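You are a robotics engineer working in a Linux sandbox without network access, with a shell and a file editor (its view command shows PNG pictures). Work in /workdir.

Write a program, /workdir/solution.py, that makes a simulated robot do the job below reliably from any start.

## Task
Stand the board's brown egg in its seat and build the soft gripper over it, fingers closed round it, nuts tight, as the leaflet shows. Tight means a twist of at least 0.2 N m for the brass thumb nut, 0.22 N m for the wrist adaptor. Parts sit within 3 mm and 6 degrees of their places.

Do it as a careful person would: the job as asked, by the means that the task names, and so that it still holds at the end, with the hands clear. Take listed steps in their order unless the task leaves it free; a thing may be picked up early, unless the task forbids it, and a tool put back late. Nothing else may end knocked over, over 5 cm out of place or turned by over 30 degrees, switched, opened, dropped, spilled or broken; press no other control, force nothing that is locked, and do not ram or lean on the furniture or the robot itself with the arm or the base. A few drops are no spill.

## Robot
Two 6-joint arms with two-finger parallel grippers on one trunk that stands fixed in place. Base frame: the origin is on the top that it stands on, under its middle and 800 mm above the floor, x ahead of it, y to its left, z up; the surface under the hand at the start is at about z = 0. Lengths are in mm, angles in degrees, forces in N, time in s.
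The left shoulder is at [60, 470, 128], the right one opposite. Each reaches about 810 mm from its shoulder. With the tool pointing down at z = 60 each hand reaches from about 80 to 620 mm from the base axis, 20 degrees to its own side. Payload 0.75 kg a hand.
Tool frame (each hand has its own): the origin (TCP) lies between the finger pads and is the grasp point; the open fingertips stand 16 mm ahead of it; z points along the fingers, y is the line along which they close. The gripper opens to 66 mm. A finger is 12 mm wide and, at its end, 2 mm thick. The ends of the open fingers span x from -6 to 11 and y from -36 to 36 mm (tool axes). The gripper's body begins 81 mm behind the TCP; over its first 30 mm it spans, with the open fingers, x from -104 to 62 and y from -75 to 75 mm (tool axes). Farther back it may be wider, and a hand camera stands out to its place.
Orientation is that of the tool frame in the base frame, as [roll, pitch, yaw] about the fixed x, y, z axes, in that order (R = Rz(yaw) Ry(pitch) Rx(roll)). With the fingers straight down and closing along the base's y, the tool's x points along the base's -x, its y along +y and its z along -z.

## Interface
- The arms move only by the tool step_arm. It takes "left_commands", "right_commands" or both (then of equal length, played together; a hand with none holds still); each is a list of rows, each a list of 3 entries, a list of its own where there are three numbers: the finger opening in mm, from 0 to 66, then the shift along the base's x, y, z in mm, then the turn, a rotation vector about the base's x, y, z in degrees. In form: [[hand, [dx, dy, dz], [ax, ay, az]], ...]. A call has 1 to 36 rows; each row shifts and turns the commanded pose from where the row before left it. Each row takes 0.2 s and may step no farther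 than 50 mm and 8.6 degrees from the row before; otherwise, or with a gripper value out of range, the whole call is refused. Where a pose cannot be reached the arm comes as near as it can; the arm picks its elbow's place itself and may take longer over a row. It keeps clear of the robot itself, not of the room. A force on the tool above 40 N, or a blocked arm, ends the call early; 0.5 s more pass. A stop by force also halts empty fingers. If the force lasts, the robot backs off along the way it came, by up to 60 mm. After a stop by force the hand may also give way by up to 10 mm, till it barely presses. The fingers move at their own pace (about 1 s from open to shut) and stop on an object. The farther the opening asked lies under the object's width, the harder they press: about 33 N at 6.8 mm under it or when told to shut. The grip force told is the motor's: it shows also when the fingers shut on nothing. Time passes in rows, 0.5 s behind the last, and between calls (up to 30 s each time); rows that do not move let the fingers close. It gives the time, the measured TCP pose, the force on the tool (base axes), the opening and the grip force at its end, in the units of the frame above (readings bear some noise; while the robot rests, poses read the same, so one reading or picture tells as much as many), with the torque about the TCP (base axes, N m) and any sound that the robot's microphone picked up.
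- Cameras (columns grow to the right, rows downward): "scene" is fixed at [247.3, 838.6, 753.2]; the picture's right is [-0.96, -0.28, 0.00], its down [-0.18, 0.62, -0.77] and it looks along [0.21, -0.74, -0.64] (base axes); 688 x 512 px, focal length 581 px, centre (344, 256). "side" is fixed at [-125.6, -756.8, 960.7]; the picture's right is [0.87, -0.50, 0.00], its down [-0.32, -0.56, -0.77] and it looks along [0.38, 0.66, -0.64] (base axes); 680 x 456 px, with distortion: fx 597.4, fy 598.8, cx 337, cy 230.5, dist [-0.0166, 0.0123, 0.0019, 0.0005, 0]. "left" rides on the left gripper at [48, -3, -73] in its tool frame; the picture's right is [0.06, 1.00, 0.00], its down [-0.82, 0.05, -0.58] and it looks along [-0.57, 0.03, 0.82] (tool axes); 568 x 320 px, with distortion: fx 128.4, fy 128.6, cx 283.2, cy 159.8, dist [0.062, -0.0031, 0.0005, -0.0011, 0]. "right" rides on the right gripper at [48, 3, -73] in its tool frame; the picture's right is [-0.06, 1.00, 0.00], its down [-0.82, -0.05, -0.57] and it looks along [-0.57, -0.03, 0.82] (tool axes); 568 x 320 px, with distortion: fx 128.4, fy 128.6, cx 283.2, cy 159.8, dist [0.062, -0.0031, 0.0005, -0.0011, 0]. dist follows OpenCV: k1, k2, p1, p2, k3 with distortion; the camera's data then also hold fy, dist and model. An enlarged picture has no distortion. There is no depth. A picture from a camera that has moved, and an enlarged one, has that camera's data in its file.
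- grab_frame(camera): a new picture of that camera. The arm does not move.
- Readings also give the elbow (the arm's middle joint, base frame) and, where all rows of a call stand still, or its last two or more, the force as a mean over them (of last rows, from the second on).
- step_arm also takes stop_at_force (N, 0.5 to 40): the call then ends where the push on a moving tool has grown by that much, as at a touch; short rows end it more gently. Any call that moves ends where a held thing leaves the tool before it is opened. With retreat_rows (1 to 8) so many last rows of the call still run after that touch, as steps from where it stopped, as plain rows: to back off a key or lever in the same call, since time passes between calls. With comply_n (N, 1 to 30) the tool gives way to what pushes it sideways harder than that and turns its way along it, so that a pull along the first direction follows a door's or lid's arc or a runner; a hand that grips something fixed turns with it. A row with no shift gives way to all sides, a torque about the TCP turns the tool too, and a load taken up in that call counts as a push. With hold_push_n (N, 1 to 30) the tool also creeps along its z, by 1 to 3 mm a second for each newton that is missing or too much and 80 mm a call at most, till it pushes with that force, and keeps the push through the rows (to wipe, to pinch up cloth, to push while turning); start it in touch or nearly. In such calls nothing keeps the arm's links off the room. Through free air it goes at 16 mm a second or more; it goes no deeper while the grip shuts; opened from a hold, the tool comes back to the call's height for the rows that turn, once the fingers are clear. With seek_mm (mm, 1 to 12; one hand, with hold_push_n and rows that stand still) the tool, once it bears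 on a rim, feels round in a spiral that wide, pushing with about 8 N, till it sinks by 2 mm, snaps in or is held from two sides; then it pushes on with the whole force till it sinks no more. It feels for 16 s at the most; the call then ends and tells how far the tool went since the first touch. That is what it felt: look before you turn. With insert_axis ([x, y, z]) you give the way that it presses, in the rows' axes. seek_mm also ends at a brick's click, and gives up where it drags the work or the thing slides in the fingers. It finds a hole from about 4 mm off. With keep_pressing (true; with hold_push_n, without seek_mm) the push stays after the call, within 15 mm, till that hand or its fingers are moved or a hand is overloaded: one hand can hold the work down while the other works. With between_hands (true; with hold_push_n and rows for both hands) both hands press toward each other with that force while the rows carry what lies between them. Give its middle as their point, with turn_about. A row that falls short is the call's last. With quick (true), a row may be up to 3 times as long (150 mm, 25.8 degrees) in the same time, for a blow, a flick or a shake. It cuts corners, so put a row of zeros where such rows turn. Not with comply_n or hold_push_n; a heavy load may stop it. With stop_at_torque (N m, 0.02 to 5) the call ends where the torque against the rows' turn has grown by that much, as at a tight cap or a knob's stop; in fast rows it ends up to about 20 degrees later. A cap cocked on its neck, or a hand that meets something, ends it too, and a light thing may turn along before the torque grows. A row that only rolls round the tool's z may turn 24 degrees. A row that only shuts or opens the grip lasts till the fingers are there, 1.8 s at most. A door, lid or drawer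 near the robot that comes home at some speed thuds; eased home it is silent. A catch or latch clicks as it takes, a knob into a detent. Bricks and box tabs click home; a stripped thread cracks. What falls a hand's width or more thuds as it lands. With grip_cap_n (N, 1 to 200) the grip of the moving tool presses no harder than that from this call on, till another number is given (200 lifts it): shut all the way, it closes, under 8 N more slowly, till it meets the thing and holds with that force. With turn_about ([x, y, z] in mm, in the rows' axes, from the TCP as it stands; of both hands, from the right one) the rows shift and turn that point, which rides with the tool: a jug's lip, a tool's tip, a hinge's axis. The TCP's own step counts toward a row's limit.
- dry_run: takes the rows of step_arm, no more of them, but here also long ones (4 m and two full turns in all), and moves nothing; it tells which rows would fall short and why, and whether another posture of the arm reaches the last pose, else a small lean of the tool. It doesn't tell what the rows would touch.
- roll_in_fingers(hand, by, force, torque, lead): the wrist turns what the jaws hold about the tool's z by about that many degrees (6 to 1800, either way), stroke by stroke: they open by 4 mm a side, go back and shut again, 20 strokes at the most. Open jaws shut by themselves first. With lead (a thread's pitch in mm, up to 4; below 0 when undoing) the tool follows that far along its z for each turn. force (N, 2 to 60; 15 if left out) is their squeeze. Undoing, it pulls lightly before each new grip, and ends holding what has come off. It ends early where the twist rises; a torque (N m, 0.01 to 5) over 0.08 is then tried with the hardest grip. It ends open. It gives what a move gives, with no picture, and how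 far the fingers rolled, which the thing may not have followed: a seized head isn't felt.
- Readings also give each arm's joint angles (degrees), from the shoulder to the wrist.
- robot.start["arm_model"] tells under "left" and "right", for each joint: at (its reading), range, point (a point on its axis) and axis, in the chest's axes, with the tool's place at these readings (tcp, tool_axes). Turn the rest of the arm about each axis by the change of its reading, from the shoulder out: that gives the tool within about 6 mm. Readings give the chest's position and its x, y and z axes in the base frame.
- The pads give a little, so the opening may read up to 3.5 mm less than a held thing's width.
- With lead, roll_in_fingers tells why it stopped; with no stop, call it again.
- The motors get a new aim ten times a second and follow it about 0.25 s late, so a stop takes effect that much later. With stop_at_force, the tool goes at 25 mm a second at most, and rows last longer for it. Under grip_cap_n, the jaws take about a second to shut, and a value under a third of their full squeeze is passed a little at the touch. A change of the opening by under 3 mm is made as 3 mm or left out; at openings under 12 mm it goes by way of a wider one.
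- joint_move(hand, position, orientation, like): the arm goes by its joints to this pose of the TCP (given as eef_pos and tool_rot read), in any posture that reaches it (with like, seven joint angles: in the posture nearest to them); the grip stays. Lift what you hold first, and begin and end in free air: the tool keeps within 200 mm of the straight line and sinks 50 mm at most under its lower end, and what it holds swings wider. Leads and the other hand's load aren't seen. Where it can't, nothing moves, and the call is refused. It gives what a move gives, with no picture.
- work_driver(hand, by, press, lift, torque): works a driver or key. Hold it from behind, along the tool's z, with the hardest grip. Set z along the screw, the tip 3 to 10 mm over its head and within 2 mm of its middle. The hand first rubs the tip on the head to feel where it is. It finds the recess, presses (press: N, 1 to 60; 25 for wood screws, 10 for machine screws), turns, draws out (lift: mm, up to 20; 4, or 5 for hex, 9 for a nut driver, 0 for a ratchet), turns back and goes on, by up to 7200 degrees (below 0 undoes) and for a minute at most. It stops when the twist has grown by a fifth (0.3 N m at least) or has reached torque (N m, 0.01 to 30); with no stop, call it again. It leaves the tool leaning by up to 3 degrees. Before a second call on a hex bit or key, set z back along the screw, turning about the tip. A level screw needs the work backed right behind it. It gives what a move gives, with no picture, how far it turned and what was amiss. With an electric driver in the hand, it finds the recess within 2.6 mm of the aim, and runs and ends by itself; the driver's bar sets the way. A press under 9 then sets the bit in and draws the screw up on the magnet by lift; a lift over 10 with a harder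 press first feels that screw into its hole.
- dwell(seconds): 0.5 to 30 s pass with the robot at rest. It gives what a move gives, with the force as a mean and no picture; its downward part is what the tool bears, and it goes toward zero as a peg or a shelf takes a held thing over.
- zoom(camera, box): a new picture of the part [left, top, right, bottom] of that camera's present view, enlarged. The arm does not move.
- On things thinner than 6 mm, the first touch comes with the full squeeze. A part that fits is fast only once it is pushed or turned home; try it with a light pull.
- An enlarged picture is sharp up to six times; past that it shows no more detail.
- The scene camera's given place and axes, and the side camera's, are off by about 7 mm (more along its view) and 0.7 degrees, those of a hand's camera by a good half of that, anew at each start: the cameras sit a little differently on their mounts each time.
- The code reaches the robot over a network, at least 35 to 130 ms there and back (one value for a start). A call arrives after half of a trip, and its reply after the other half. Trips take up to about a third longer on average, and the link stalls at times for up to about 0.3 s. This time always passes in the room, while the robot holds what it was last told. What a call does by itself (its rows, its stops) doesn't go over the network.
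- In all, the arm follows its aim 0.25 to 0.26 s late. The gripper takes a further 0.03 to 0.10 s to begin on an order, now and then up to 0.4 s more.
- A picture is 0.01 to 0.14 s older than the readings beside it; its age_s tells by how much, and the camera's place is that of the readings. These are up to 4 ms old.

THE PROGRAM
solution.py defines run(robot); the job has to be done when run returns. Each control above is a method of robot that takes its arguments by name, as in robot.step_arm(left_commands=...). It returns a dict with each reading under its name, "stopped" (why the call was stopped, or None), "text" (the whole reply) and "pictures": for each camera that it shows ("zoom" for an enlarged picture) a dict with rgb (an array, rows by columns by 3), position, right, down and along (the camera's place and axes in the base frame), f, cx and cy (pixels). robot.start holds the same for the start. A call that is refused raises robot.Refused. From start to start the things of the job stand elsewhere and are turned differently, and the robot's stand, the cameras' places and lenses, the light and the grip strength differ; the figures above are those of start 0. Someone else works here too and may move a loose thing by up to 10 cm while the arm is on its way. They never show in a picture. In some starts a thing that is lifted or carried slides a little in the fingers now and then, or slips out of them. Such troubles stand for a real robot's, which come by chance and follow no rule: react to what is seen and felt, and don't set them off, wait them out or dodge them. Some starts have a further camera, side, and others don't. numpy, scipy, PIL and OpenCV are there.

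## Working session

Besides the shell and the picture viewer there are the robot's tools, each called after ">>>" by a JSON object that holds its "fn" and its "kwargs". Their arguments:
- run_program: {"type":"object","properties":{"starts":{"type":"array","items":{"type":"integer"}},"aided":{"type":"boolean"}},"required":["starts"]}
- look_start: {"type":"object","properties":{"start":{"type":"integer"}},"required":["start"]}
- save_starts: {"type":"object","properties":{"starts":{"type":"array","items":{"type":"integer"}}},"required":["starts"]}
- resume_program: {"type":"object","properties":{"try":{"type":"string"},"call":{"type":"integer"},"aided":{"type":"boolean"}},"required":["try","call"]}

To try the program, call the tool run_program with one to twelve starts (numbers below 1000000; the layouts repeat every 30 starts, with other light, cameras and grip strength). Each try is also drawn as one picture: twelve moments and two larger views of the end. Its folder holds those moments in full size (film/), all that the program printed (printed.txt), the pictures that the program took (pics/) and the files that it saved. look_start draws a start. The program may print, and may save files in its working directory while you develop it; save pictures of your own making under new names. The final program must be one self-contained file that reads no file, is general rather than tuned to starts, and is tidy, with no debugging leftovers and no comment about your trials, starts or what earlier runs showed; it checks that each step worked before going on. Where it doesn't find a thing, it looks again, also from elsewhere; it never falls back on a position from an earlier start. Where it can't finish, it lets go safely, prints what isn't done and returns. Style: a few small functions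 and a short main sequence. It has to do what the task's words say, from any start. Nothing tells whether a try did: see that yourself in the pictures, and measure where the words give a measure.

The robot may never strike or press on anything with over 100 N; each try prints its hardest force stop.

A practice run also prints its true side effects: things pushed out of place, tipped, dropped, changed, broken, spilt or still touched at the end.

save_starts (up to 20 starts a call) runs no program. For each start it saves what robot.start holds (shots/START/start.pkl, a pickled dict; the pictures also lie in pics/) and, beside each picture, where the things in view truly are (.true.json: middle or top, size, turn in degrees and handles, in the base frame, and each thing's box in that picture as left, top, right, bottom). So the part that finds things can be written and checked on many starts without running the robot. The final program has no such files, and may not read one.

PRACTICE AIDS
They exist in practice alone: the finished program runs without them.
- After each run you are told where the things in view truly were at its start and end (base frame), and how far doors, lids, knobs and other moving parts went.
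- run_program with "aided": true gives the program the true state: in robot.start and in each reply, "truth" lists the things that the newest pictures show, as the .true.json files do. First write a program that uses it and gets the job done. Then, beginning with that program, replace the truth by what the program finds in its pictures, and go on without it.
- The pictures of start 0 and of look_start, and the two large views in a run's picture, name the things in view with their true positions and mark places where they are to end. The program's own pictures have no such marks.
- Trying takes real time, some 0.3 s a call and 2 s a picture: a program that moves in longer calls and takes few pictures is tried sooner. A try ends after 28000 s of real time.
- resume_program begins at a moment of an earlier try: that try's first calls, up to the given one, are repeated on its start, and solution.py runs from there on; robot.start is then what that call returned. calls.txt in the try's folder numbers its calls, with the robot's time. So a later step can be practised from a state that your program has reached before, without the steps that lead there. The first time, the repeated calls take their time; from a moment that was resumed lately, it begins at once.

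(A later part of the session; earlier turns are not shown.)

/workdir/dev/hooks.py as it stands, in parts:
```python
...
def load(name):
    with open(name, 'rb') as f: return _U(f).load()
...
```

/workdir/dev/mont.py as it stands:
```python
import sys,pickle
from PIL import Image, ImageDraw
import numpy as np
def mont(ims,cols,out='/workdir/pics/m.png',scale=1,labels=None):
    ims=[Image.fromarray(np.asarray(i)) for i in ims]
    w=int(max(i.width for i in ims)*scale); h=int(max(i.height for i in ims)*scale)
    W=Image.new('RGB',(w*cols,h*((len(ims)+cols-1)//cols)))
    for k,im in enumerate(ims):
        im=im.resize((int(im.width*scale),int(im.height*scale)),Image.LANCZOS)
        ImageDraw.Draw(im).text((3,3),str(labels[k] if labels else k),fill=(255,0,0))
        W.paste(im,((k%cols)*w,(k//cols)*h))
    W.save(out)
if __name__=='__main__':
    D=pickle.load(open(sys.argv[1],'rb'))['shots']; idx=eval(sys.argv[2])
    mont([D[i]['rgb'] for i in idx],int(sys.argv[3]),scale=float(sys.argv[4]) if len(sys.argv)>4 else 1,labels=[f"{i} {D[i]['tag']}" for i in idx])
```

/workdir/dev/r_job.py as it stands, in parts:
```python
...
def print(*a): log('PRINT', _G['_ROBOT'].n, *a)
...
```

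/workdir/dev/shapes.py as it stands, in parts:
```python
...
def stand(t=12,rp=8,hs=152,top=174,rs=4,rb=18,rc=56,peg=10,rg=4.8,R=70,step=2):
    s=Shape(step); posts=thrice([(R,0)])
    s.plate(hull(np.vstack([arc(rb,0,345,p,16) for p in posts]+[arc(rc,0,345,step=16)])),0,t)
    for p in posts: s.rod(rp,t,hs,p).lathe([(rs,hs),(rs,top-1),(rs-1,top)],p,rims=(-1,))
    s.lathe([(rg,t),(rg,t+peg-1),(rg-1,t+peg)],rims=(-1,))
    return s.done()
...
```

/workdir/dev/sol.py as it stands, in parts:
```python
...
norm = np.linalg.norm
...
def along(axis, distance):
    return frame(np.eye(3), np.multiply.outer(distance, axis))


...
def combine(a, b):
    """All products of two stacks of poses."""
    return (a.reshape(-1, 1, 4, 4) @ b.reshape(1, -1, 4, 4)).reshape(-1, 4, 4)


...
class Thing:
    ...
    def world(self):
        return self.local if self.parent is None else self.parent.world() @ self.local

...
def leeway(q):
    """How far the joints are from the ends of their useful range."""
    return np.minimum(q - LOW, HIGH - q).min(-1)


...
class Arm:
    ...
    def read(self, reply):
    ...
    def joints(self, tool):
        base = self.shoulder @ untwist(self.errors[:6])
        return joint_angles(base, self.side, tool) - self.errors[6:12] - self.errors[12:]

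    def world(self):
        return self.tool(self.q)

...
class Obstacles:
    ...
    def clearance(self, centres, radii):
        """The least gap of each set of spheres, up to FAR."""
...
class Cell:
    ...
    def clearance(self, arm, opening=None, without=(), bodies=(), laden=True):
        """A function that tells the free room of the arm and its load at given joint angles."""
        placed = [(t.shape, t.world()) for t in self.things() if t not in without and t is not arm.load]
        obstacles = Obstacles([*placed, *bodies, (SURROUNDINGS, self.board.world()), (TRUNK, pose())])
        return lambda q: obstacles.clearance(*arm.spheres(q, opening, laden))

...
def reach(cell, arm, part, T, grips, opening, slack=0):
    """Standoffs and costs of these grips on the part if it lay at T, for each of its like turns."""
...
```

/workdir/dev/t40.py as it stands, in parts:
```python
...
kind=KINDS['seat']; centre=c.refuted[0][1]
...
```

```bash
cd /workdir/dev; export OMP_NUM_THREADS=1; cat r_noise.py; ls ../runs | grep -E "^01[3-9]|^020" | tr '\n' ' '; cat > t54.py <<'E'
import pickle,numpy as np
np.set_printoptions(precision=2,suppress=True,linewidth=200)
seqs=pickle.load(open('seqs.pkl','rb'))
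S=seqs[0]
for a,b in list(zip(S,S[1:]))[:50]:
    res=b['true']@b['J']; 
    print('%2d'%b['n'],'step',b['step'],'moved',(b['q']-b['q0'])@b['J'],'dq',b['q']-b['q0'],'res',(b['true']-b['est'])@b['J'])
E
python3 t54.py
```

```text
def run(robot):
    robot = _G['_ROBOT'] = Spy(robot)
    L, R = [Arm(robot, n) for n in ('left', 'right')]
    rec = []; _p = Arm.play
    def play(a, steps, rest=0, **o):
        q0, l0 = a.q.copy(), a.lag.copy(); r = _p(a, steps, rest, **o); rec.append((a.name, q0, l0, steps, a.q.copy(), a.force, a.torque)); return r
    Arm.play = play
    rng = np.random.default_rng(1)
    R.send(R.paced(PARKED, 200), rest=1)
    for k in range(8):
        q = np.array([rng.uniform(20, 60), rng.uniform(-5, 15), rng.uniform(50, 65), rng.uniform(-20, 20), rng.uniform(85, 110), rng.uniform(-40, 100)])
        g = pose(at=L.tool(q)[:3, 3]); held = inv(L.tool(q)) @ g
        L.send(L.paced(L.joints(along(Z, 25) @ L.tool(q)), 200), rest=1)
        L.send(L.paced(L.line(along(Z, 8) @ L.tool(q)), 40), rest=0)
        out = []
        for h in (5, 3, 2, 2, 2, 2, 2, 2, 1, 0, -1, -2, -3):
            e = twist(inv(g) @ L.world() @ held); out.append(f'{norm(e[:2]):.1f}/{e[2]:.1f}/{norm(e[3:5]):.1f}')
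            L.correct(held, g @ along(Z, h), np.array([.4, .4, 1.2, 1.5, 1.5, 2]))
        log(' '.join(out))
    pickle.dump(rec, open('rec.pkl', 'wb'))
013_start0 014_start0 015_start0 016_start0 017_start0 018_start0 019_start0 020_start0  2 step [ -7.03   3.23 -11.1   -0.09  -1.44  -0.18] moved [ -1.67   6.16 -17.58   0.28  -1.25   0.28] dq [-0.02 -4.44 10.33 -1.21 -6.28 -2.24] res [-0.01 -0.91 -4.46  0.45  0.35 -0.1 ]
 1 step [ 0.6  -4.36 -7.62  0.22  1.37 -0.11] moved [-1.4  -1.1  -0.7  -0.1   0.26 -0.15] dq [ 0.11 -0.05  0.24  0.24 -0.09  0.05] res [-1.77 -2.38 -0.58 -0.16  0.06 -0.35]
 1 step [-2.35  2.    5.09 -0.96 -1.48 -0.61] moved [-0.11 -1.57 -2.51 -0.42 -0.26 -0.67] dq [ 0.   -0.34  1.19  0.36 -1.08 -0.93] res [-3.02 -1.98 -1.97 -0.04  0.12 -0.22]
 1 step [ 2.19 -0.05 -6.44  1.1   0.8   0.92] moved [ 0.1   0.91 -1.79  0.6   0.18  0.53] dq [ 0.13  0.05  0.09 -0.55  0.22  0.55] res [-1.37 -0.    0.42  0.02 -0.29 -0.2 ]
 1 step [-0.04 -0.01 -0.    0.    0.    0.  ] moved [-0.1  0.  -0.2  0.  -0.   0. ] dq [ 0.01 -0.04  0.11 -0.   -0.06 -0.01] res [-1.67 -2.03 -2.04  0.21  0.   -0.24]
 1 step [ 0.34 -0.16  5.84 -0.61 -0.42  0.64] moved [ 0.6  -1.6   0.31 -0.26 -0.11  0.75] dq [ 0.19 -0.04  0.08 -0.24 -0.56  0.77] res [ 1.16  0.62 -1.54  0.31  0.27 -0.06]
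 1 step [ 0.86  3.99 -4.76  0.66  0.7  -0.82] moved [-1.01  1.41 -2.88  0.36  0.39 -0.95] dq [-0.21  0.    0.47  0.4   0.39 -1.  ] res [ 4.87  3.89 -2.02  0.37  0.33  0.72]
 1 step [ 0.17 -2.85  5.96 -0.46 -0.42  0.92] moved [-0.02  1.22  4.59 -0.13 -0.06  0.78] dq [-0.03 -0.   -0.92 -0.2   0.54  0.92] res [-1.43 -0.21  0.78  0.11  0.05 -0.11]
 1 step [-0.75 -0.05 -2.65  0.    0.    0.  ] moved [ 1.5  -1.19 -1.6  -0.16 -0.15  0.27] dq [ 0.03  0.02  0.37 -0.1  -0.67  0.09] res [-1.75 -1.31  0.18  0.18  0.04 -0.37]
 1 step [-2.26  1.18  1.8   0.04  0.09 -0.01] moved [-0.8   1.2   0.79 -0.04 -0.09  0.  ] dq [-0.04 -0.36  0.38 -0.02 -0.09 -0.08] res [ 0.25 -0.41 -2.91  0.5   0.63 -0.  ]
 1 step [  2.38  -3.61 -11.33   0.86   0.94  -0.88] moved [-1.7   0.2  -1.19  0.15  0.37 -0.5 ] dq [-0.01 -0.03  0.23  0.31  0.3  -0.33] res [-0.27  0.33  2.62  0.1  -0.3  -0.08]
 1 step [ 2.99 -1.7  -3.95  0.    0.    0.  ] moved [ 2.18 -2.39 -4.42  0.13  0.06 -0.08] dq [ 0.07  0.48  0.16 -0.06 -0.48 -0.19] res [-2.13 -1.46  2.42 -0.02 -0.25 -0.45]
 1 step [-3.61  3.44  8.12 -0.87 -1.46 -0.1 ] moved [ 1.39 -0.89 -2.4   0.16 -0.39 -0.13] dq [ 0.11  0.06  0.38 -0.35 -0.55 -0.35] res [ 0.8   3.84  1.91 -0.11 -0.27  0.36]
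 1 step [-1.33  2.42  5.82  0.    0.    0.  ] moved [-2.61  1.9   1.89 -0.05  0.13 -0.23] dq [-0.06 -0.52  0.38  0.22  0.26 -0.14] res [ 2.25  3.06  1.11  0.24 -0.07  0.47]
 6 step [-36.7   83.67  67.45  22.02 -17.07  19.79] moved [-46.98  96.51  97.67  13.41 -18.76  27.22] dq [ 12.93  -5.5   -9.4  -38.4   19.68  11.99] res [-0.03  1.58 -1.37  0.09 -0.09  0.25]
 5 step [  2.05   1.91 -31.53   0.19   1.34   1.16] moved [ -3.46   3.31 -31.34  -0.35   0.52   1.01] dq [-0.06 -4.84 13.05  1.08 -7.34  3.93] res [ 0.77  0.86  0.05 -0.17  0.43  0.24]
 1 step [ 1.2  -1.2  -1.62  0.    0.    0.  ] moved [ 0.5  -0.4   0.1  -0.2  -0.06 -0.08] dq [-0.08 -0.02  0.02  0.13 -0.22 -0.03] res [ 0.4   1.54  0.85 -0.13  0.2   0.37]
 1 step [ 2.3  -1.74 -6.43  0.63  1.44 -1.01] moved [ 0.58  1.09 -1.64 -0.33  1.18 -0.53] dq [-0.89  0.08 -0.09  1.49  0.24 -0.8 ] res [ 2.05  0.76 -3.05  0.53  0.26  0.38]
 1 step [-2.89 -0.96 -2.26  0.    0.    0.  ] moved [ 0.19  0.21 -2.1   0.22  0.16 -0.03] dq [-0.04 -0.06  0.49  0.02 -0.17 -0.01] res [-0.23  1.04 -1.87  0.31  0.19  0.2 ]
 1 step [ 0.05 -1.58 -1.1   0.    0.    0.  ] moved [ 0.1  -0.7  -1.9   0.02  0.1   0.1 ] dq [ 0.04 -0.01  0.4   0.05 -0.25  0.25] res [-0.67 -1.36 -2.09  0.33  0.23 -0.22]
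 1 step [-0.82  0.01  0.81  0.    0.    0.  ] moved [-0.   0.  -0.2 -0.   0.  -0. ] dq [ 0.   -0.03  0.08  0.   -0.05  0.02] res [ 0.72  1.47 -1.31  0.38  0.31  0.45]
 1 step [-0.29 -0.11  0.04  0.    0.    0.  ] moved [-0.5 -0.8 -0.2  0.  -0.  -0. ] dq [ 0.15  0.05 -0.02 -0.04  0.01  0.14] res [-2.46 -2.12  1.1  -0.05 -0.12 -0.35]
 1 step [ 0.06  0.14 -0.03  0.    0.    0.  ] moved [-0.    0.2  -0.7   0.11  0.08 -0.06] dq [-0.03 -0.03  0.16  0.02 -0.03 -0.08] res [0.   0.79 0.6  0.13 0.07 0.3 ]
 1 step [-0.87  1.87 10.74 -1.26 -1.31  0.01] moved [-0.01  0.61  2.3   0.01 -0.41  0.14] dq [ 0.14 -0.03 -0.34 -0.41  0.15  0.03] res [-1.53 -0.38 -0.98  0.2   0.29 -0.09]
 1 step [ 1.18 -0.8  -1.57  0.    0.    0.  ] moved [ 0.8  -0.7   0.9  -0.24 -0.25 -0.08] dq [-0.02  0.04 -0.17 -0.01 -0.24 -0.03] res [-2.02 -1.51 -4.19  0.57  0.57 -0.18]
 1 step [-1.47  1.2  -7.03  0.94  0.77  0.57] moved [-0.31  0.02 -3.9   0.36  0.33  0.61] dq [ 0.09  0.02  0.72 -0.12 -0.05  0.72] res [-0.95  0.21 -0.79  0.2   0.26 -0.21]
 1 step [0.7  0.47 0.92 0.   0.   0.  ] moved [-0.4   0.5  -0.2   0.11  0.08  0.04] dq [ 0.01 -0.05  0.08 -0.02  0.11  0.01] res [-0.16 -0.24 -2.62  0.31  0.23  0.25]
 1 step [ 1.65 -2.09 -1.52  0.    0.    0.  ] moved [-0.1  0.   0.1 -0.   0.   0. ] dq [ 0.01 -0.   -0.02 -0.01  0.02  0.  ] res [ 1.32  2.19 -0.66  0.03  0.11  0.34]
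 1 step [-0.89  1.1  -0.49  0.    0.    0.  ] moved [ 0.4  -0.4   0.2  -0.11 -0.08 -0.04] dq [-0.02  0.03 -0.06  0.03 -0.12 -0.01] res [-1.17 -0.14 -0.29 -0.01  0.1  -0.07]
 5 step [124.12  14.41  -1.85 -10.71  -1.41  -7.7 ] moved [125.92  43.87   3.03 -11.23  -6.03  -6.55] dq [-19.76  11.28 -14.18  17.13  -8.69 -19.11] res [-2.28 -1.89 -0.98  0.15  0.01 -0.52]
 2 step [ -6.68   2.13 -10.83   0.12  -0.77   0.29] moved [ -1.71   3.84 -16.84   0.49  -0.35   0.4 ] dq [ 0.03 -3.11  8.12 -0.73 -5.02  0.29] res [-1.97 -2.82 -0.05 -0.04 -0.32 -0.45]
 1 step [ 0.73 -2.17 -1.62  0.    0.    0.  ] moved [ 0.9   0.    0.1  -0.14 -0.17  0.16] dq [-0.05 -0.01  0.06 -0.03 -0.27  0.12] res [-1.62 -0.53 -0.01  0.01 -0.14 -0.05]
 1 step [-1.67 -1.31 -0.91  0.    0.    0.  ] moved [-0.52 -1.89 -2.91  0.11  0.07 -0.06] dq [ 0.29 -0.09  0.7  -0.15 -0.49  0.2 ] res [-1.01 -0.68 -2.16  0.21  0.17  0.  ]
 1 step [0.05 0.79 1.94 0.   0.   0.  ] moved [-0.9   0.5  -0.4   0.16  0.27  0.04] dq [ 0.02 -0.   -0.02 -0.02  0.33  0.05] res [-0.57 -2.44 -4.21  0.16  0.26 -0.1 ]
 1 step [ 1.52 -0.46 -1.98  0.    0.    0.  ] moved [-0.  -0.1  0.2 -0.   0.   0. ] dq [ 0.01  0.04 -0.1  -0.01  0.06  0.01] res [-1.93 -1.36 -1.86  0.03  0.   -0.24]
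 1 step [-0.03  0.02 -0.13  0.    0.    0.  ] moved [ 0.3  -0.4   0.4  -0.14 -0.17 -0.04] dq [ 0.01 -0.05  0.05  0.04 -0.23 -0.02] res [ 0.18  1.82 -1.83  0.12  0.11  0.36]
 1 step [-0.    0.06  0.02  0.    0.    0.  ] moved [-0.   0.   0.1 -0.   0.  -0. ] dq [ 0.    0.01 -0.04 -0.    0.03 -0.  ] res [-0.28  0.84 -2.41  0.2   0.14  0.1 ]
 1 step [-0.01 -0.04  0.01  0.    0.    0.  ] moved [0. 0. 0. 0. 0. 0.] dq [0. 0. 0. 0. 0. 0.] res [-0.68  0.89 -1.91  0.25  0.07  0.02]
 1 step [ 0.01 -0.05  0.01  0.    0.    0.  ] moved [-0.1  0.   0.1 -0.   0.   0. ] dq [ 0.01 -0.01 -0.01 -0.    0.02  0.01] res [ 0.12  1.02 -2.33  0.15  0.08  0.21]
 1 step [-1.48  1.05 -5.77  0.08 -0.03  0.  ] moved [-0.68  0.31 -7.74 -0.03 -0.1  -0.  ] dq [ 0.03 -1.11  3.22 -0.04 -2.2   0.1 ] res [0.51 1.84 0.34 0.2  0.02 0.16]
 1 step [ 2.96 -2.58  0.4   0.01 -0.05  0.03] moved [-0.71 -0.19  2.69 -0.11 -0.07  0.06] dq [ 0.07  0.07 -0.62 -0.01  0.44  0.12] res [ 0.43  0.37 -0.05  0.09 -0.16 -0.01]
 1 step [ 2.24  1.54 -2.63  0.    0.    0.  ] moved [ 0.7  -0.9   0.6  -0.19 -0.36 -0.04] dq [ 0.06 -0.05  0.08 -0.05 -0.44  0.02] res [-0.53  0.57  2.76 -0.04 -0.42 -0.02]
 1 step [-0.67  2.37  1.1  -0.05  0.01 -0.02] moved [-0.    0.3  -0.1   0.03  0.1  -0.1 ] dq [-0.08  0.03 -0.06  0.11  0.11 -0.15] res [-1.67 -1.24 -0.5   0.02 -0.2  -0.32]
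 1 step [ 1.07  0.93 -1.84  0.    0.    0.  ] moved [ 1.   -0.2  -0.8  -0.14 -0.17 -0.04] dq [-0.08 -0.06  0.33  0.07 -0.49 -0.08] res [ 3.55  5.77 -1.2   0.21  0.1   0.66]
14 step [-40.87  97.94  63.21 -26.02  11.19  82.27] moved [-52.96  95.43  57.22 -23.84   2.81  85.67] dq [-4.65 -5.26 -7.29 -8.95 18.44 79.14] res [ 0.85  1.7  -1.84  0.18  0.79  0.34]
 4 step [ -0.64  -3.25 -26.93  -1.5    0.78  -0.83] moved [ -3.62  -2.56 -25.56  -1.8    0.58  -0.41] dq [-0.45 -3.95 10.49  2.24 -6.78  1.26] res [-1.07 -1.99  0.44 -0.02  0.11 -0.58]
 1 step [1.43 0.63 0.3  0.   0.   0.  ] moved [ 0.8   1.8  -0.3  -0.19  0.06  0.3 ] dq [-0.39 -0.06  0.12  0.22 -0.1   0.04] res [-1.31 -0.97  1.25 -0.16  0.01 -0.21]
 1 step [-1.52 -2.6  -0.92  0.02  0.13 -0.02] moved [-0.3   0.3  -0.1  -0.07  0.12  0.01] dq [-0.09 -0.03  0.02  0.14  0.08 -0.02] res [-1.52 -3.52 -1.43  0.19  0.51 -0.56]
 1 step [-0.19 -3.34 -2.63  0.    0.    0.  ] moved [-0.13 -3.9  -2.2  -0.03 -0.1  -0.01] dq [ 0.62  0.02  0.49 -0.23 -0.52  0.61] res [ 0.32 -1.61 -2.96  0.32  0.67 -0.23]
 1 step [0.46 5.   3.25 0.   0.   0.  ] moved [-0.3   1.6  -0.7   0.18  0.26 -0.08] dq [-0.22 -0.05  0.14  0.06  0.18 -0.31] res [-0.47 -0.71 -1.79  0.28  0.61 -0.23]
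```

```bash
cd /workdir; for s in 76 79; do awk '/^FIT egg 1/,/^FIT finger 1/' runs/043_start$s/log.txt | grep -vE "see .* (board|stand) True|identify" | cut -c1-200 | head -44; echo; done
```

```text
FIT egg 1
    endwise egg 2 4.2
    endwise egg 3 17.9
    endwise egg 3 17.9
   see 109 left egg True score 0.80 seen 128 sur 1 step [-0.7 -1.2 -0.6 -1.   0.4 -0. ] doubt [2.  2.  1.5 2.5 2.5 0.1]
confirm egg calls 100-109 t 180 cpu 4.6 [-92.9  62.   28.9] tilt 1
easiest calls 109-109 t 180 cpu 0.3 egg [-92.9  62.   28.9] tilt 1 left theta 75 tilt 74 rest None
   see 112 left egg True score 0.82 seen 128 sur 3 step [ 0.5  0.3 -0.1 -0.1  0.1  0. ] doubt [0.5 0.9 1.  0.8 0.6 0.1]
   see 117 left egg True score 0.84 seen 128 sur 4 step [-0.   0.5 -0.4  0.5 -0.   0. ] doubt [0.3 0.5 0.2 0.7 0.4 0.1]
pick egg calls 109-121 t 193 cpu 0.7 back 50 width 39.9 off [ 0.7  0.1 -0.7  0.2  0.4 -0.1]
   see 125 left egg True score 0.86 seen 126 sur 3 step [ 0.1  3.5 -0.4  7.1 -0.2  0. ] doubt [0.9 2.1 1.3 4.  2.  0. ]
draw_out calls 121-125 t 196 cpu 0.5 
   see 129 left egg True score 0.83 seen 90 sur 1 step [ 0.1  1.  -0.2  1.8 -0.2  0. ] doubt [0.3 1.2 0.1 1.5 0.5 0. ]
   see 135 left egg True score 0.85 seen 118 sur 9 step [ 0.3  0.4 -0.6  0.8 -1.   0. ] doubt [0.2 1.1 0.1 1.5 0.5 0. ]
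bring calls 125-137 t 213 cpu 1.7 
   see 138 left egg True score 0.82 seen 100 sur 2 step [ 0.2  0.5 -0.3  0.9 -0.5 -0. ] doubt [0.2 1.  0.1 1.4 0.4 0. ]
   see 149 left egg True score 0.84 seen 103 sur 0 step [ 0.   0.3 -0.1  0.6 -0.2 -0. ] doubt [0.2 0.9 0.1 1.3 0.4 0. ]
   see 153 left egg True score 0.84 seen 103 sur 0 step [ 0.   0.2 -0.   0.4 -0.1  0. ] doubt [0.2 0.9 0.1 1.3 0.4 0. ]
    align 137-153 [ 0.4 -0.  -1.1  0.2 -0.6 -0.3] doubt [0.3 1.  0.2 1.3 0.4 0.1]
    press 157 2 {} went [-0.9 -1.4 -1.6] err [-0.8  1.5 -1.   0.2  1.1  0.2] F [-2.   1.9  3.8] mean [-2.34, 2.2, 2.96] w 39.9 t 1.8 
    press 158 2 {} went [ 0.  -0.1 -0.2] err [-0.8  1.6 -1.3  0.2  1.1  0.2] F [-1.3  1.3  3.7] mean [-1.88, 1.45, 3.97] w 39.9 t 1.8 
nestle calls 137-158 t 230 cpu 0.7 
release calls 158-165 t 236 cpu 0.1 
   see 167 left egg True score 0.82 seen 89 sur 4 step [ 1.6  2.1  0.5  3.8 -3.2 -0. ] doubt [2.  2.  1.5 2.5 2.5 0.1]
   see 170 left egg True score 0.88 seen 113 sur 16 step [ 1.3  2.  -0.2  7.1 -4.3  0. ] doubt [0.7 1.2 0.4 1.9 1.1 0.1]
   see 173 left egg True score 0.85 seen 107 sur 0 step [-0.1 -0.1  0.  -0.2  0.3  0. ] doubt [0.3 0.4 0.3 0.7 0.6 0.1]
   see 176 left egg True score 0.87 seen 112 sur 2 step [-0.4 -0.1 -0.   0.1  0.5 -0. ] doubt [0.3 0.4 0.3 0.6 0.5 0.1]
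    misfit 1.5 mm 12.5 deg [ 2.5  3.9  0.4 10.5 -6.7  0.1] doubt [0.2 0.3 0.1 0.5 0.4 0. ] stand [-0.3  0.6  0.1] board [312.8  48.9   0. ]
inspect egg calls 165-176 SETBACK the egg does not sit right
PRINT 176 Once more: the egg does not sit right.
recover calls 176-180 t 248 cpu 0.5 
    endwise egg 2 34.5
    endwise egg 2 34.5
   see 185 left egg True score 0.84 seen 126 sur 1 step [ 0.8  1.  -0.6  1.1 -2.5 -0. ] doubt [2.  2.  1.5 2.5 2.5 0.1]
confirm egg calls 180-185 t 254 cpu 3.9 [-0.6 -0.  61.3] tilt 15
    holds 185 True short 0.9 misfit 1.3 mm 14.7 deg
easiest calls 185-185 SETBACK no hand gets at the egg
PRINT 185 Once more: no hand gets at the egg.
recover calls 185-189 t 254 cpu 0.7 
    holds 189 True short 0.9 misfit 1.3 mm 14.7 deg
easiest calls 189-189 SETBACK no hand gets at the egg
PRINT 189 Once more: no hand gets at the egg.
recover calls 189-193 t 254 cpu 0.6 
FAILED the egg is not fitted

FIT egg 1
    endwise egg 2 -22.6
    endwise egg 2 -22.6
   see 106 left egg True score 0.85 seen 126 sur 1 step [-1.7  0.6  0.2 -0.9  0.9  0. ] doubt [2.  2.  1.6 2.5 2.5 0.1]
confirm egg calls 100-106 t 175 cpu 1.8 [-79.6 256.8  32.1] tilt 2
easiest calls 106-106 t 175 cpu 0.1 egg [-79.6 256.8  32.1] tilt 2 right theta 75 tilt 73 rest None
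   see 110 right egg True score 0.84 seen 84 sur 19 step [-0.7  2.1 -1.6 -0.5 -0.3  0.1] doubt [0.6 0.8 1.2 0.8 0.7 0.1]
   see 115 right egg True score 0.85 seen 81 sur 8 step [ 0.5 -0.3 -0.8  0.1  0.1 -0. ] doubt [0.5 0.5 0.3 0.6 0.6 0.1]
pick egg calls 106-123 t 200 cpu 1.1 back 50 width 39.5 off [-1.9 -0.1  1.  -0.4  0.7  0.3]
   see 127 right egg True score 0.87 seen 116 sur 11 step [ 4.1  3.3  0.   7.  -7.3 -0. ] doubt [1.6 1.6 1.2 3.2 3.2 0. ]
draw_out calls 123-127 t 202 cpu 0.5 
   see 130 right egg True score 0.88 seen 63 sur 1 step [ 0.9  0.8 -0.1  0.7 -0.6 -0. ] doubt [1.  0.9 0.2 1.4 1.5 0. ]
   see 136 right egg True score 0.87 seen 105 sur 2 step [ 1.   0.9 -0.1  1.4 -1.4 -0. ] doubt [1.  0.9 0.2 1.4 1.5 0. ]
bring calls 127-138 t 212 cpu 1.1 
   see 139 right egg True score 0.88 seen 99 sur 1 step [ 0.9  0.7 -0.2  1.3 -1.5 -0. ] doubt [0.9 0.8 0.2 1.3 1.4 0. ]
   see 143 right egg True score 0.88 seen 95 sur 1 step [ 0.6  0.5 -0.1  1.  -1.  -0. ] doubt [0.9 0.8 0.2 1.3 1.4 0. ]
   see 154 right egg True score 0.87 seen 92 sur 0 step [ 0.4  0.4 -0.1  0.7 -0.8 -0. ] doubt [0.9 0.8 0.2 1.3 1.4 0. ]
    align 138-162 [-0.3 -0.1 -0.7  0.2  0.4 -0.2] doubt [0.9 0.8 0.3 1.4 1.5 0.1]
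    press 166 2 {} went [ 1.   1.6 -2.2] err [ 0.4  1.4 -0.9  1.4  1.1  0. ] F [-0.5 -1.9  4. ] mean [-0.68, -1.97, 2.71] w 39.2 t 1.7 
    press 167 2 {} went [ 0.3  0.2 -0.5] err [ 0.5  1.9 -1.3  1.5  1.   0.1] F [-0.2 -1.8  4.6] mean [-0.41, -1.7, 3.98] w 39.2 t 1.8 
    press 168 2 {} went [0.6 0.1 0.1] err [ 0.9  2.4 -1.2  1.5  1.   0.1] F [-1.4 -3.   3.9] mean [-0.56, -2.31, 4.18] w 39.2 t 1.8 
nestle calls 138-168 t 238 cpu 0.8 
release calls 168-175 t 244 cpu 0.1 
   see 177 right egg True score 0.86 seen 92 sur 6 step [-3.1  0.9  0.3  2.3  5.5  0. ] doubt [2.  2.  1.5 2.5 2.5 0.1]
   see 180 right egg True score 0.84 seen 108 sur 14 step [-1.5  0.1 -0.4  0.2  7.  -0. ] doubt [1.3 0.3 0.4 0.6 2.  0.1]
   see 183 right egg True score 0.83 seen 114 sur 6 step [-0.8 -0.1  0.4 -0.5  1.1  0. ] doubt [0.5 0.3 0.3 0.5 0.9 0.1]
   see 186 right egg True score 0.87 seen 109 sur 1 step [ 0.1 -0.1  0.1 -0.2 -0.2  0. ] doubt [0.3 0.3 0.3 0.4 0.6 0.1]
    misfit 1.5 mm 13.1 deg [-5.   0.7  0.4  1.7 13.   0.2] doubt [0.3 0.2 0.1 0.4 0.5 0. ] stand [-0.3  0.4 -0.1] board [359.6 -49.1   0.2]
inspect egg calls 175-186 SETBACK the egg does not sit right
PRINT 186 Once more: the egg does not sit right.
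recover calls 186-190 t 257 cpu 0.6 
    endwise egg 2 14.7
    endwise egg 2 14.7
   see 195 right egg True score 0.87 seen 127 sur 1 step [-1.2  0.2 -0.3  0.7  1.   0. ] doubt [2.  2.  1.5 2.5 2.5 0.1]
confirm egg calls 190-195 t 262 cpu 2.8 [ 1.6  0.1 59.4] tilt 16
    holds 195 True short -1.1 misfit 2.0 mm 15.4 deg
easiest calls 195-195 SETBACK no hand gets at the egg
PRINT 195 Once more: no hand gets at the egg.
recover calls 195-199 t 262 cpu 0.5 
    holds 199 True short -1.1 misfit 2.0 mm 15.4 deg
easiest calls 199-199 SETBACK no hand gets at the egg
PRINT 199 Once more: no hand gets at the egg.
recover calls 199-203 t 262 cpu 0.5 
FAILED the egg is not fitted
```

```bash
cd /workdir; cat src/c_vision.py
```

```text
# ------------------------------------------------------------------------------------------------ vision

Marks = namedtuple('Marks', 'points normals weights pixels across gain')
Fit = namedtuple('Fit', 'pose step info score seen')

# Middle and spread of the logarithms of brightness, red over green and green over blue, next to the board's.
TINTS = {'blue': ((-.3, -.85, -.7), (2.5, .55, .55)), 'brass': ((-.4, .1, 1), (2, .4, .6)),
         'shell': ((.15, .2, .2), (1, .12, .18)), 'black': ((-1.4, -.18, -.18), (1.05, .14, .16)),
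         'white': ((.85, -.16, -.11), (.6, .08, .1)), 'metal': ((.4, -.18, -.15), (.9, .1, .13))}


class View:
    """A picture, with the pose that its camera had and the shapes that stood about."""

    def __init__(self, picture):
        self.rgb, self.dist = picture['rgb'], picture.get('dist')
        self.focal = np.array([picture['f'], picture.get('fy', picture['f'])])
        self.centre = np.array([picture['cx'], picture['cy']]) - .5
        self.size = np.array(self.rgb.shape[1::-1])
        self.image = cv2.GaussianBlur(np.sqrt(self.rgb.astype(np.float32) + 4) * 16, (0, 0), .8)
        u, _, vt = np.linalg.svd(np.array([picture[k] for k in ('right', 'down', 'along')]).T)
        self.told = frame(u @ vt, picture['position'])
        self.pose, self.blockers, self.maps = self.told, [], {}

    def project(self, points):
        """The pixels of points in the camera's frame."""
        flat = points[..., :2] / np.maximum(points[..., 2:], 1e-3)
        if self.dist is not None:
            k1, k2, p1, p2, k3 = self.dist
            r2, a, b = np.minimum((flat ** 2).sum(-1, keepdims=True), 9), flat[..., :1], flat[..., 1:]
            flat = flat * (1 + k1 * r2 + k2 * r2 ** 2 + k3 * r2 ** 3) + np.concatenate(
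                [2 * p1 * a * b + p2 * (r2 + 2 * a * a), p1 * (r2 + 2 * b * b) + 2 * p2 * a * b], -1)
        return flat * self.focal + self.centre

    def pixel(self, points):
        return self.project(move(inv(self.pose), points))

    def ray(self, pixel):
        """The direction in which a pixel of an enlarged picture looks."""
        return self.pose[:3, :3] @ unit(np.r_[(pixel - self.centre) / self.focal, 1])

    def inside(self, pixels, margin=2):
        return ((pixels > margin) & (pixels < self.size - 1 - margin)).all(-1)

    def marks(self, shape, T, owner=None, blocked=True):
        """Where the edges of a shape at pose T would show."""
        eye, local = self.pose[:3, 3], inv(self.pose) @ T
        points, normals, lengths = shape.outline(move(inv(T), eye))
        seen = move(local, points)
        keep = np.flatnonzero(self.inside(self.project(seen)) & (seen[:, 2] > 15))
        for other, body, place in self.blockers:
            if blocked and other is not owner:
                probes = move(inv(place) @ T, points[keep] + .4 * normals[keep])
                origin = move(inv(place), eye)
                keep = keep[~body.hides(probes + .6 * unit(origin - probes), origin)]
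        seen, outward = seen[keep], normals[keep] @ local[:3, :3].T
        pixels = self.project(seen)
        tangent = (self.project(seen + .05 * np.cross(outward, unit(seen))) - pixels) / .05
        across = unit(tangent[:, ::-1] * (1, -1))
        gain = ((self.project(seen + .05 * outward) - pixels) / .05 * across).sum(1)
        weights = np.minimum(lengths[keep] * norm(tangent, axis=1), 4) / 4
        return Marks(points[keep], normals[keep], weights, pixels, across * np.sign(gain)[:, None], abs(gain))

    def shows(self, points, owner=None):
        """Which of the points are in the picture, and not hidden."""
        seen = self.inside(self.pixel(points)) & (move(inv(self.pose), points)[:, 2] > 15)
        for other, body, place in self.blockers:
            if other is not owner:
                seen[seen] = ~body.hides(move(inv(place), points[seen]), move(inv(place), self.pose[:3, 3]))
        return seen

    def peaks(self, marks, reach):
        """Offsets and strengths of the four best picture edges across each mark."""
        steps = np.arange(-reach - 1, reach + 1.01, .5)
        grid = marks.pixels[:, None] + steps[:, None] * marks.across[:, None]
        sideways = marks.across[:, None, ::-1] * (-1.5, 1.5)
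        profile = sum(cv2.remap(self.image, (grid + k * sideways).astype(np.float32), None, cv2.INTER_LINEAR,
                                borderMode=cv2.BORDER_REPLICATE) for k in (-1, 0, 1)) / 3
        slope = norm(profile[:, 2:] - profile[:, :-2], axis=2)
        a, b, c = slope[:, :-2], slope[:, 1:-1], slope[:, 2:]
        peak = (b > a) & (b >= c)
        offsets = steps[2:-2] + peak * .25 * (a - c) / np.minimum(a - 2 * b + c, -1e-6)
        strengths = peak * (b * b / (b * b + 49)) ** 1.5
        best = np.argsort(-strengths / (1 + (steps[2:-2] / reach) ** 2), axis=1)[:, :4]
        return np.take_along_axis(offsets, best, 1), np.take_along_axis(strengths, best, 1)

    def edge_maps(self, shrink):
        """The strength of the edges in eight directions, in a shrunken copy of the picture."""
        if shrink not in self.maps:
            image = cv2.resize(self.image, None, fx=1 / shrink, fy=1 / shrink, interpolation=cv2.INTER_AREA)
            gx, gy = (cv2.Sobel(image, -1, *d, scale=1 / 8) for d in ((1, 0), (0, 1)))
            xx, yy, xy = (gx * gx).sum(2), (gy * gy).sum(2), (gx * gy).sum(2)
            maps = []
            for a in np.arange(8, dtype=np.float32) * np.pi / 8:
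                power = xx * np.cos(a) ** 2 + yy * np.sin(a) ** 2 + xy * np.sin(2 * a)
                edge = cv2.GaussianBlur((power / (xx + yy + 1e-6)) ** 3 * power / (power + 25), (0, 0), .8)
                maps.append(edge - .7 * cv2.blur(edge, (11, 11)))
            self.maps[shrink] = np.array(maps)
        return self.maps[shrink]

    def support(self, pixels, across, shrink):
        """The edge strength at these pixels, across these directions."""
        maps = self.edge_maps(shrink)
        u, v = np.moveaxis(((pixels + .5) / shrink).astype(int), -1, 0)
        way = np.round(np.arctan2(across[..., 1], across[..., 0]) / np.pi * 8).astype(int) % 8
        return maps[way, v.clip(0, maps.shape[1] - 1), u.clip(0, maps.shape[2] - 1)] * self.inside(pixels)

    def tint(self, name):
        """How well each pixel has this tint."""
        if name not in self.maps:
            logs = np.log((cv2.blur(self.rgb, (3, 3)) + 6.) / (self.camera.board_colour() + 6), dtype=np.float32)
            features = np.dstack([logs.mean(2), logs[..., :2] - logs[..., 1:]])
            middle, width = np.float32(TINTS[name])
            self.maps[name] = np.exp(-np.square(np.square((features - middle) / width)).sum(2))
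        return self.maps[name]

    def paint(self, shape, T):
        """A picture that numbers the tints which a shape at pose T would show."""
        labels = np.full(self.rgb.shape[:2], 255, np.uint8)
        for k in np.argsort(-norm(move(T, shape.balls[:, :3]) - self.pose[:3, 3], axis=1)):
            corners = move(inv(self.pose) @ T, shape.corners[k])
            if shape.tints[k] and corners[:, 2].min() > 5:
                outline = cv2.convexHull(self.project(corners).round().astype(np.int32))
                cv2.fillConvexPoly(labels, outline, list(TINTS).index(shape.tints[k]))
        return labels

    def likeness(self, shape, T):
        """The share of a shape's picture that has the tints it should have."""
        labels = self.paint(shape, T)
        shares = [self.tint(name)[labels == k] for k, name in enumerate(TINTS) if name in shape.tints]
        return sum(share.sum() for share in shares) / (sum(map(len, shares)) + 1)

    def patches(self, name, centres, radius):
        """How much more of a tint there is on balls of this radius than round them, known things aside."""
        alike = [k for k, other in enumerate(TINTS) if other == name or {name, other} == {'white', 'metal'}]
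        known = np.any([np.isin(self.paint(shape, T), alike) for _, shape, T in self.blockers], 0)
        table = cv2.integral(self.tint(name) * (1 - cv2.dilate(known.astype(np.uint8), np.ones((5, 5)))))
        seen, sums = move(inv(self.pose), centres), []
        for size in (.7, 1.1, 1.9):
            half = size * radius * self.focal / np.maximum(seen[:, 2:], 30)
            (u0, v0), (u1, v1) = [(self.project(seen) + 1 + k * half).astype(int).clip(0, self.size).T for k in (-1, 1)]
            sums.append((table[v1, u1] - table[v0, u1] - table[v1, u0] + table[v0, u0], (u1 - u0) * (v1 - v0)))
        inner, outer = sums[0], np.subtract(sums[2], sums[1])
        return inner[0] / np.maximum(inner[1], 1) - .4 * outer[0] / np.maximum(outer[1], 1)

    def slide(self, marks, reach):
        """The shift of up to reach pixels that lays the marks on the picture's edges, and how well."""
        shrink = int(np.clip(np.ceil(reach / 12), 1, 4))
        steps = np.arange(-(reach // shrink), reach // shrink + 1) * shrink
        shifts = np.stack(np.meshgrid(steps, steps), -1).reshape(-1, 2)
        few = slice(None, None, len(marks.weights) // 200 + 1)
        weights = marks.weights[few]
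        scores = self.support(marks.pixels[few] + shifts[:, None], marks.across[few], shrink) @ weights
        scores *= (1 - .15 * (shifts ** 2).sum(1) / reach ** 2) / weights.sum()
        return shifts[scores.argmax()], scores.max()


def attraction(offsets, strengths, expected, sigma):
    """How far the nearby edges draw each mark, and how sure it is that there is one."""
    weights = strengths * np.exp(-.5 * ((offsets - expected[:, None]) / sigma) ** 2)
    total = weights.sum(1)
    return (weights * offsets).sum(1) / np.maximum(total, 1e-9) - expected, total / (total + .12)


def sensitivity(marks):
    """Pixels that each mark moves across its edge for a twist of the shape."""
    return np.c_[marks.normals, np.radians(np.cross(marks.points, marks.normals))] * marks.gain[:, None]


def refine(shape, start, doubt, views, owner=None, widths=(4, 2, 1), guess=None, slack=0.01):
    """Fits a shape to the edges in the views. Its pose is start, with the covariance doubt.

    Each view may also be off by a shift of about slack (mm), and may show the shape a little too fat or too big.
    """
    size = 6 + 4 * len(views)
    x, prior = np.zeros(size), np.zeros((size, size))
    x[:6], prior[:6, :6] = 0 if guess is None else guess, np.linalg.inv(doubt + 1e-8 * np.eye(6))
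    prior[6:, 6:] = np.linalg.inv(spread(*[(slack, slack, .12, .25 / shape.radius)] * len(views)))
    for width in widths:
        rows = []
        for i, view in enumerate(views):
            marks = view.marks(shape, start @ untwist(x[:6]), owner)
            if len(marks.weights) > 5:
                slope, own = np.zeros((len(marks.weights), size)), slice(6 + 4 * i, 10 + 4 * i)
                outward = ((marks.pixels - marks.pixels.mean(0)) * marks.across).sum(1)
                slope[:, :6] = sensitivity(marks)
                slope[:, own] = np.c_[marks.across * marks.gain[:, None], marks.gain + 2, outward]
                marks = marks._replace(pixels=marks.pixels + marks.across * (slope[:, own] @ x[own])[:, None])
                rows.append((slope, marks.weights, *view.peaks(marks, int(2.5 * width + 1))))
        if not rows:
            return Fit(start, np.zeros(6), np.zeros((6, 6)), 0, 0)
        slope, weights, offsets, strengths = map(np.concatenate, zip(*rows))
        step = np.zeros(size)
        for k in range(8):
            sigma = width * (1 - .05 * k)
            pull, sure = attraction(offsets, strengths, slope @ step, sigma)
            weighted = slope.T * weights * sure / max(sigma, 1) ** 2
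            info = weighted @ slope + prior
            step += np.linalg.solve(info, weighted @ pull - prior @ (x + step)) * (1.5 if 0 < k < 6 else 1)
        x += step
    sure = attraction(offsets, strengths, slope @ step, 1)[1]
    info = info[:6, :6] - info[:6, 6:] @ np.linalg.solve(info[6:, 6:], info[6:, :6]) - prior[:6, :6]
    return Fit(start @ untwist(x[:6]), x[:6], info, weights @ sure / weights.sum(), weights.sum())


def track(shape, start, doubt, view, owner=None):
    """Fits a shape in one view, searching as widely as the doubt about its pose calls for."""
    marks = view.marks(shape, start, owner)
    if len(marks.weights) < 6:
        return Fit(start, np.zeros(6), np.zeros((6, 6)), 0, 0)
    slope = sensitivity(marks)
    blur = np.sqrt(np.average(((slope @ doubt) * slope).sum(1), weights=marks.weights))
    widths = [w for w in (4, 2.5) if w < 1.5 * blur] + [1.6, 1]
    draws = np.random.default_rng(0).multivariate_normal(np.zeros(6), doubt, 12 * (blur > 4), 'ignore')
    guesses = []
    for guess in np.r_[np.zeros((1, 6)), draws, -draws][:25 * (blur > 2)]:
        marks = view.marks(shape, start @ untwist(guess), owner)
        if len(marks.weights) > 5:
            slope = sensitivity(marks)
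            shift, score = view.slide(marks, int(min(3.5 * blur, 60)))
            gain = doubt @ (slope.T * marks.weights)
            guesses.append((score, guess + np.linalg.solve(gain @ slope + np.eye(6), gain @ marks.across @ shift)))
    guesses = [None] + [guess for _, guess in sorted(guesses, key=lambda g: -g[0])[:3]]
    fits = [refine(shape, start, doubt, [view], owner, widths, guess) for guess in guesses]
    return max(fits, key=lambda fit: fit.score - .003 * surprise(fit, doubt))


def identify(shape, poses, centre, views, owner=None):
    """Tries a shape in all these poses about a point. Gives the weight of the evidence, and the best fit."""
    guesses = []
    for T in pose(at=centre) @ poses:
        info, pull, total = .02 * np.eye(3), np.zeros(3), 0
        for view in views:
            marks, axes = view.marks(shape, T, owner, blocked=False), view.pose[:3, :2]
            if len(marks.weights) > 5:
                scale = view.focal[0] / norm(view.pose[:3, 3] - centre)
                shift, score = view.slide(marks, int(min(5 + shape.radius / 6, 19) * scale) + 1)
                info, pull = info + axes @ axes.T, pull + axes @ shift / scale
                total += score * marks.weights.sum() ** .5
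        guesses.append((total, pose(at=np.linalg.solve(info, pull)) @ T))
    found = []
    for _, T in sorted(guesses, key=lambda guess: -guess[0])[:6]:
        widths = [w for w in (8, 6, 4) if w < (1.2 + shape.radius / 12) * scale_of(views, centre)] + [2.5, 1.5, 1]
        fit = refine(shape, T, loose(shape.middle, 4, 15), views, owner, widths, slack=1.5)
        likeness = np.mean([view.likeness(shape, fit.pose) for view in views])
        found.append(((fit.score + .5 * likeness - .7) * fit.seen ** .5, fit, likeness))
    return max(found, key=lambda item: item[0])


def scale_of(views, point):
    """The pixels to a millimetre at a point."""
    return np.mean([view.focal[0] / norm(view.pose[:3, 3] - point) for view in views])


def surprise(fit, doubt):
    return fit.step @ np.linalg.solve(doubt + 1e-6 * np.eye(6), fit.step)
```

```bash
cd /workdir/dev; cat mo.py; python3 mo.py 043_start76 'n in (117,125,129,153,167,170,216,215,214,212,213)' ; awk '/^FIT palm 1/,/^FIT finger 1/' ../runs/043_start76/log.txt | grep -vE "see .* (board|stand) True|identify" | cut -c1-200 | head -14
```

```text
import sys,glob
from mont import mont
from PIL import Image
f=sorted(glob.glob('/workdir/runs/%s/o/*.jpg'%(sys.argv[1] if 'start' in sys.argv[1] else sys.argv[1]+'*')))
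if len(sys.argv)>2: f=[x for x in f if eval(sys.argv[2],{'n':int(x.split('/')[-1][:4]),'s':x})]
f=f[-24:]
cols=3 if len(f)<=6 else 4
mont([Image.open(x).convert('RGB') for x in f],cols,scale=.9 if cols==3 else .68,labels=[x.split('/')[-1][:-4] for x in f])
FIT palm 1
   see 199 left palm True score 0.83 seen 556 sur 0 step [-1.   0.1  0.   0.   0.   0. ] doubt [1.5 1.5 1.5 2.5 2.5 2.5]
confirm palm calls 193-199 t 275 cpu 5.6 [ 75.1 200.4   6.5] tilt 0
easiest calls 199-199 t 275 cpu 0.2 palm [ 75.1 200.4   6.5] tilt 0 left theta 15 tilt 15 rest None
   see 203 left palm True score 0.83 seen 429 sur 5 step [-0.8 -0.5  0.3 -0.1 -0.1 -0. ] doubt [0.5 0.5 0.7 0.2 0.2 0.2]
   see 208 left palm True score 0.84 seen 348 sur 1 step [ 0.1 -0.2 -0.1 -0.  -0.  -0. ] doubt [0.3 0.4 0.4 0.2 0.2 0.1]
pick palm calls 199-212 t 298 cpu 1.0 back 50 width 16.7 off [ 0.1  0.1 -0.5  0.4 -0.3  0.3]
draw_out calls 212-216 SETBACK the palm has slipped
PRINT 216 Once more: the palm has slipped.
unload calls 220-221 t 302 cpu 0.0 
recover calls 216-221 t 302 cpu 0.6 
   see 223 left stand False score 0.60 seen 95 sur 5 / score 0.60 seen 95 sur 0 step [-0.5 -0.9  0.   0.  -0.  -0. ] doubt [0.4 0.4 0.5 0.1 0.  0.1]
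   see 224 left board False score 0.58 seen 255 sur 4 step [-0.1 -0.4 -0.4 -0.   0.  -0.1] doubt [0.3 0.4 0.5 0.1 0.  0.1]
   see 227 left board False score 0.52 seen 350 sur 1 step [ 0.3 -0.2 -0.3  0.   0.   0. ] doubt [0.5 0.5 0.6 0.1 0.1 0.1]
```

View /workdir/pics/m.png

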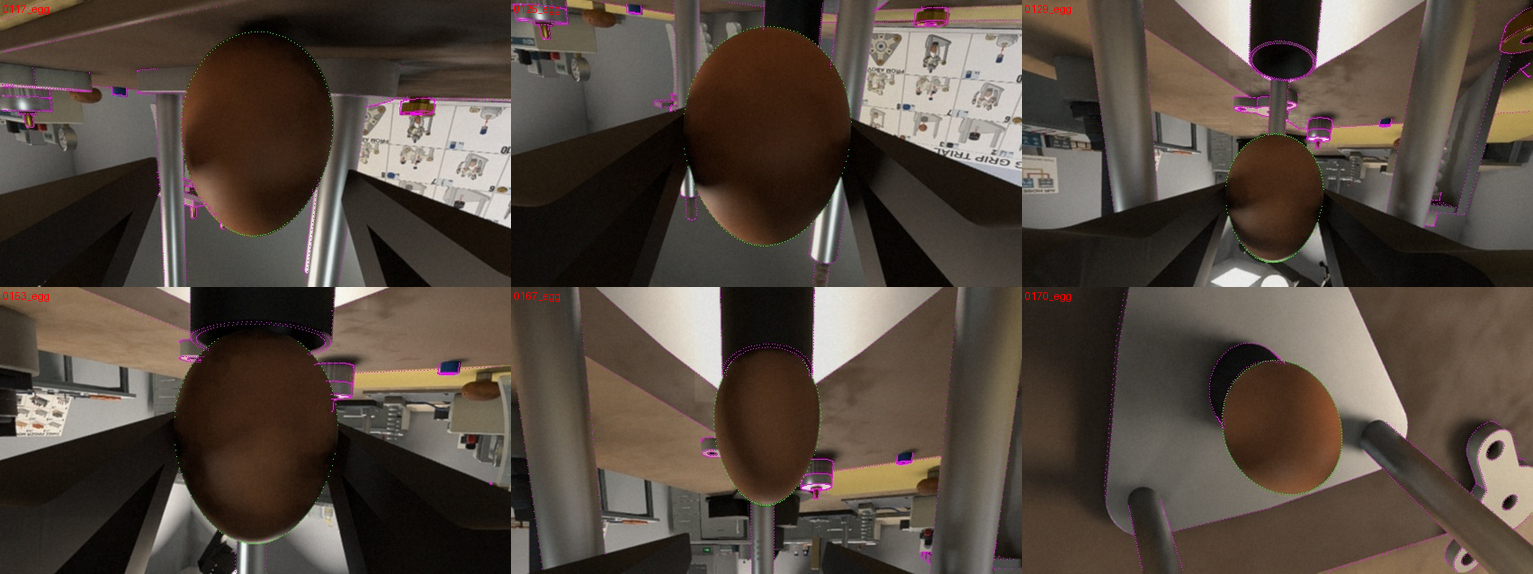

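```bash
cd /workdir/dev; export OMP_NUM_THREADS=1; ls ../runs/043_start76 ../runs/043_start76/film | tr '\n' ' '; cat > t55.py <<'E'
from sol import *
exec(open('hooks.py').read())
c,_=load('../runs/043_start76/ck_216.pkl'); CELL=c
a=c.arms[0]; print(a.width,a.girth,a.opening,a.load, a.force)
c,_=load('../runs/043_start76/ck_185.pkl'); CELL=c
egg=[p for p in c.parts if p.kind.name=='egg' and norm(p.local[:2,3])<30][0]
for arm in c.arms:
  for T in (egg.world(), c.stand.world()@along(Z,31.7)):
    for op in (egg.kind.ajar, egg.kind.gape):
        tools=combine(T@egg.kind.symmetry,egg.kind.grips); q=arm.joints(tools); ok=(leeway(q)>1)&(tools[:,2,2]<.3)
        room=c.clearance(arm,op,[egg],[(egg.shape,T)])(q[ok]); 
        print(arm.name,op,ok.sum(),np.sort(room)[-5:], np.isfinite(reach(c,arm,egg,T,egg.kind.grips,op)[1]).sum())
E
python3 t55.py
```

```text
../runs/043_start76: calls.txt cf_109.pkl cf_185.pkl cf_199.pkl cf_35.pkl ck_100.pkl ck_176.pkl ck_185.pkl ck_189.pkl ck_216.pkl ck_29.pkl ck_327.pkl film film.png log.txt o pics printed.txt solution.py  ../runs/043_start76/film: 00_0s.png 01_37s.png 02_53s.png 03_104s.png 04_127s.png 05_159s.png 06_190s.png 07_241s.png 08_269s.png 09_349s.png 10_412s.png 11_476s.png 6.5 18 0 <SOL.Part object at 0x7f6714327a10> [ 1.1 -1.3 -4.5]
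left 48 359 [-0.9 -0.2 -0.1  0.7  2.2] 1
left 54 359 [-1.2 -1.  -0.9 -0.7 -0.6] 0
left 48 360 [2.6 2.6 2.6 3.4 3.4] 5
left 54 360 [0.6 1.3 2.2 2.4 2.4] 1
right 48 277 [-0.9 -0.9 -0.1  0.7  2.4] 1
right 54 277 [-1.2 -1.  -0.9 -0.7  3.1] 0
right 48 221 [2.2 2.2 2.6 2.6 3.4] 0
right 54 221 [0.  0.6 1.3 2.2 2.4] 0
```

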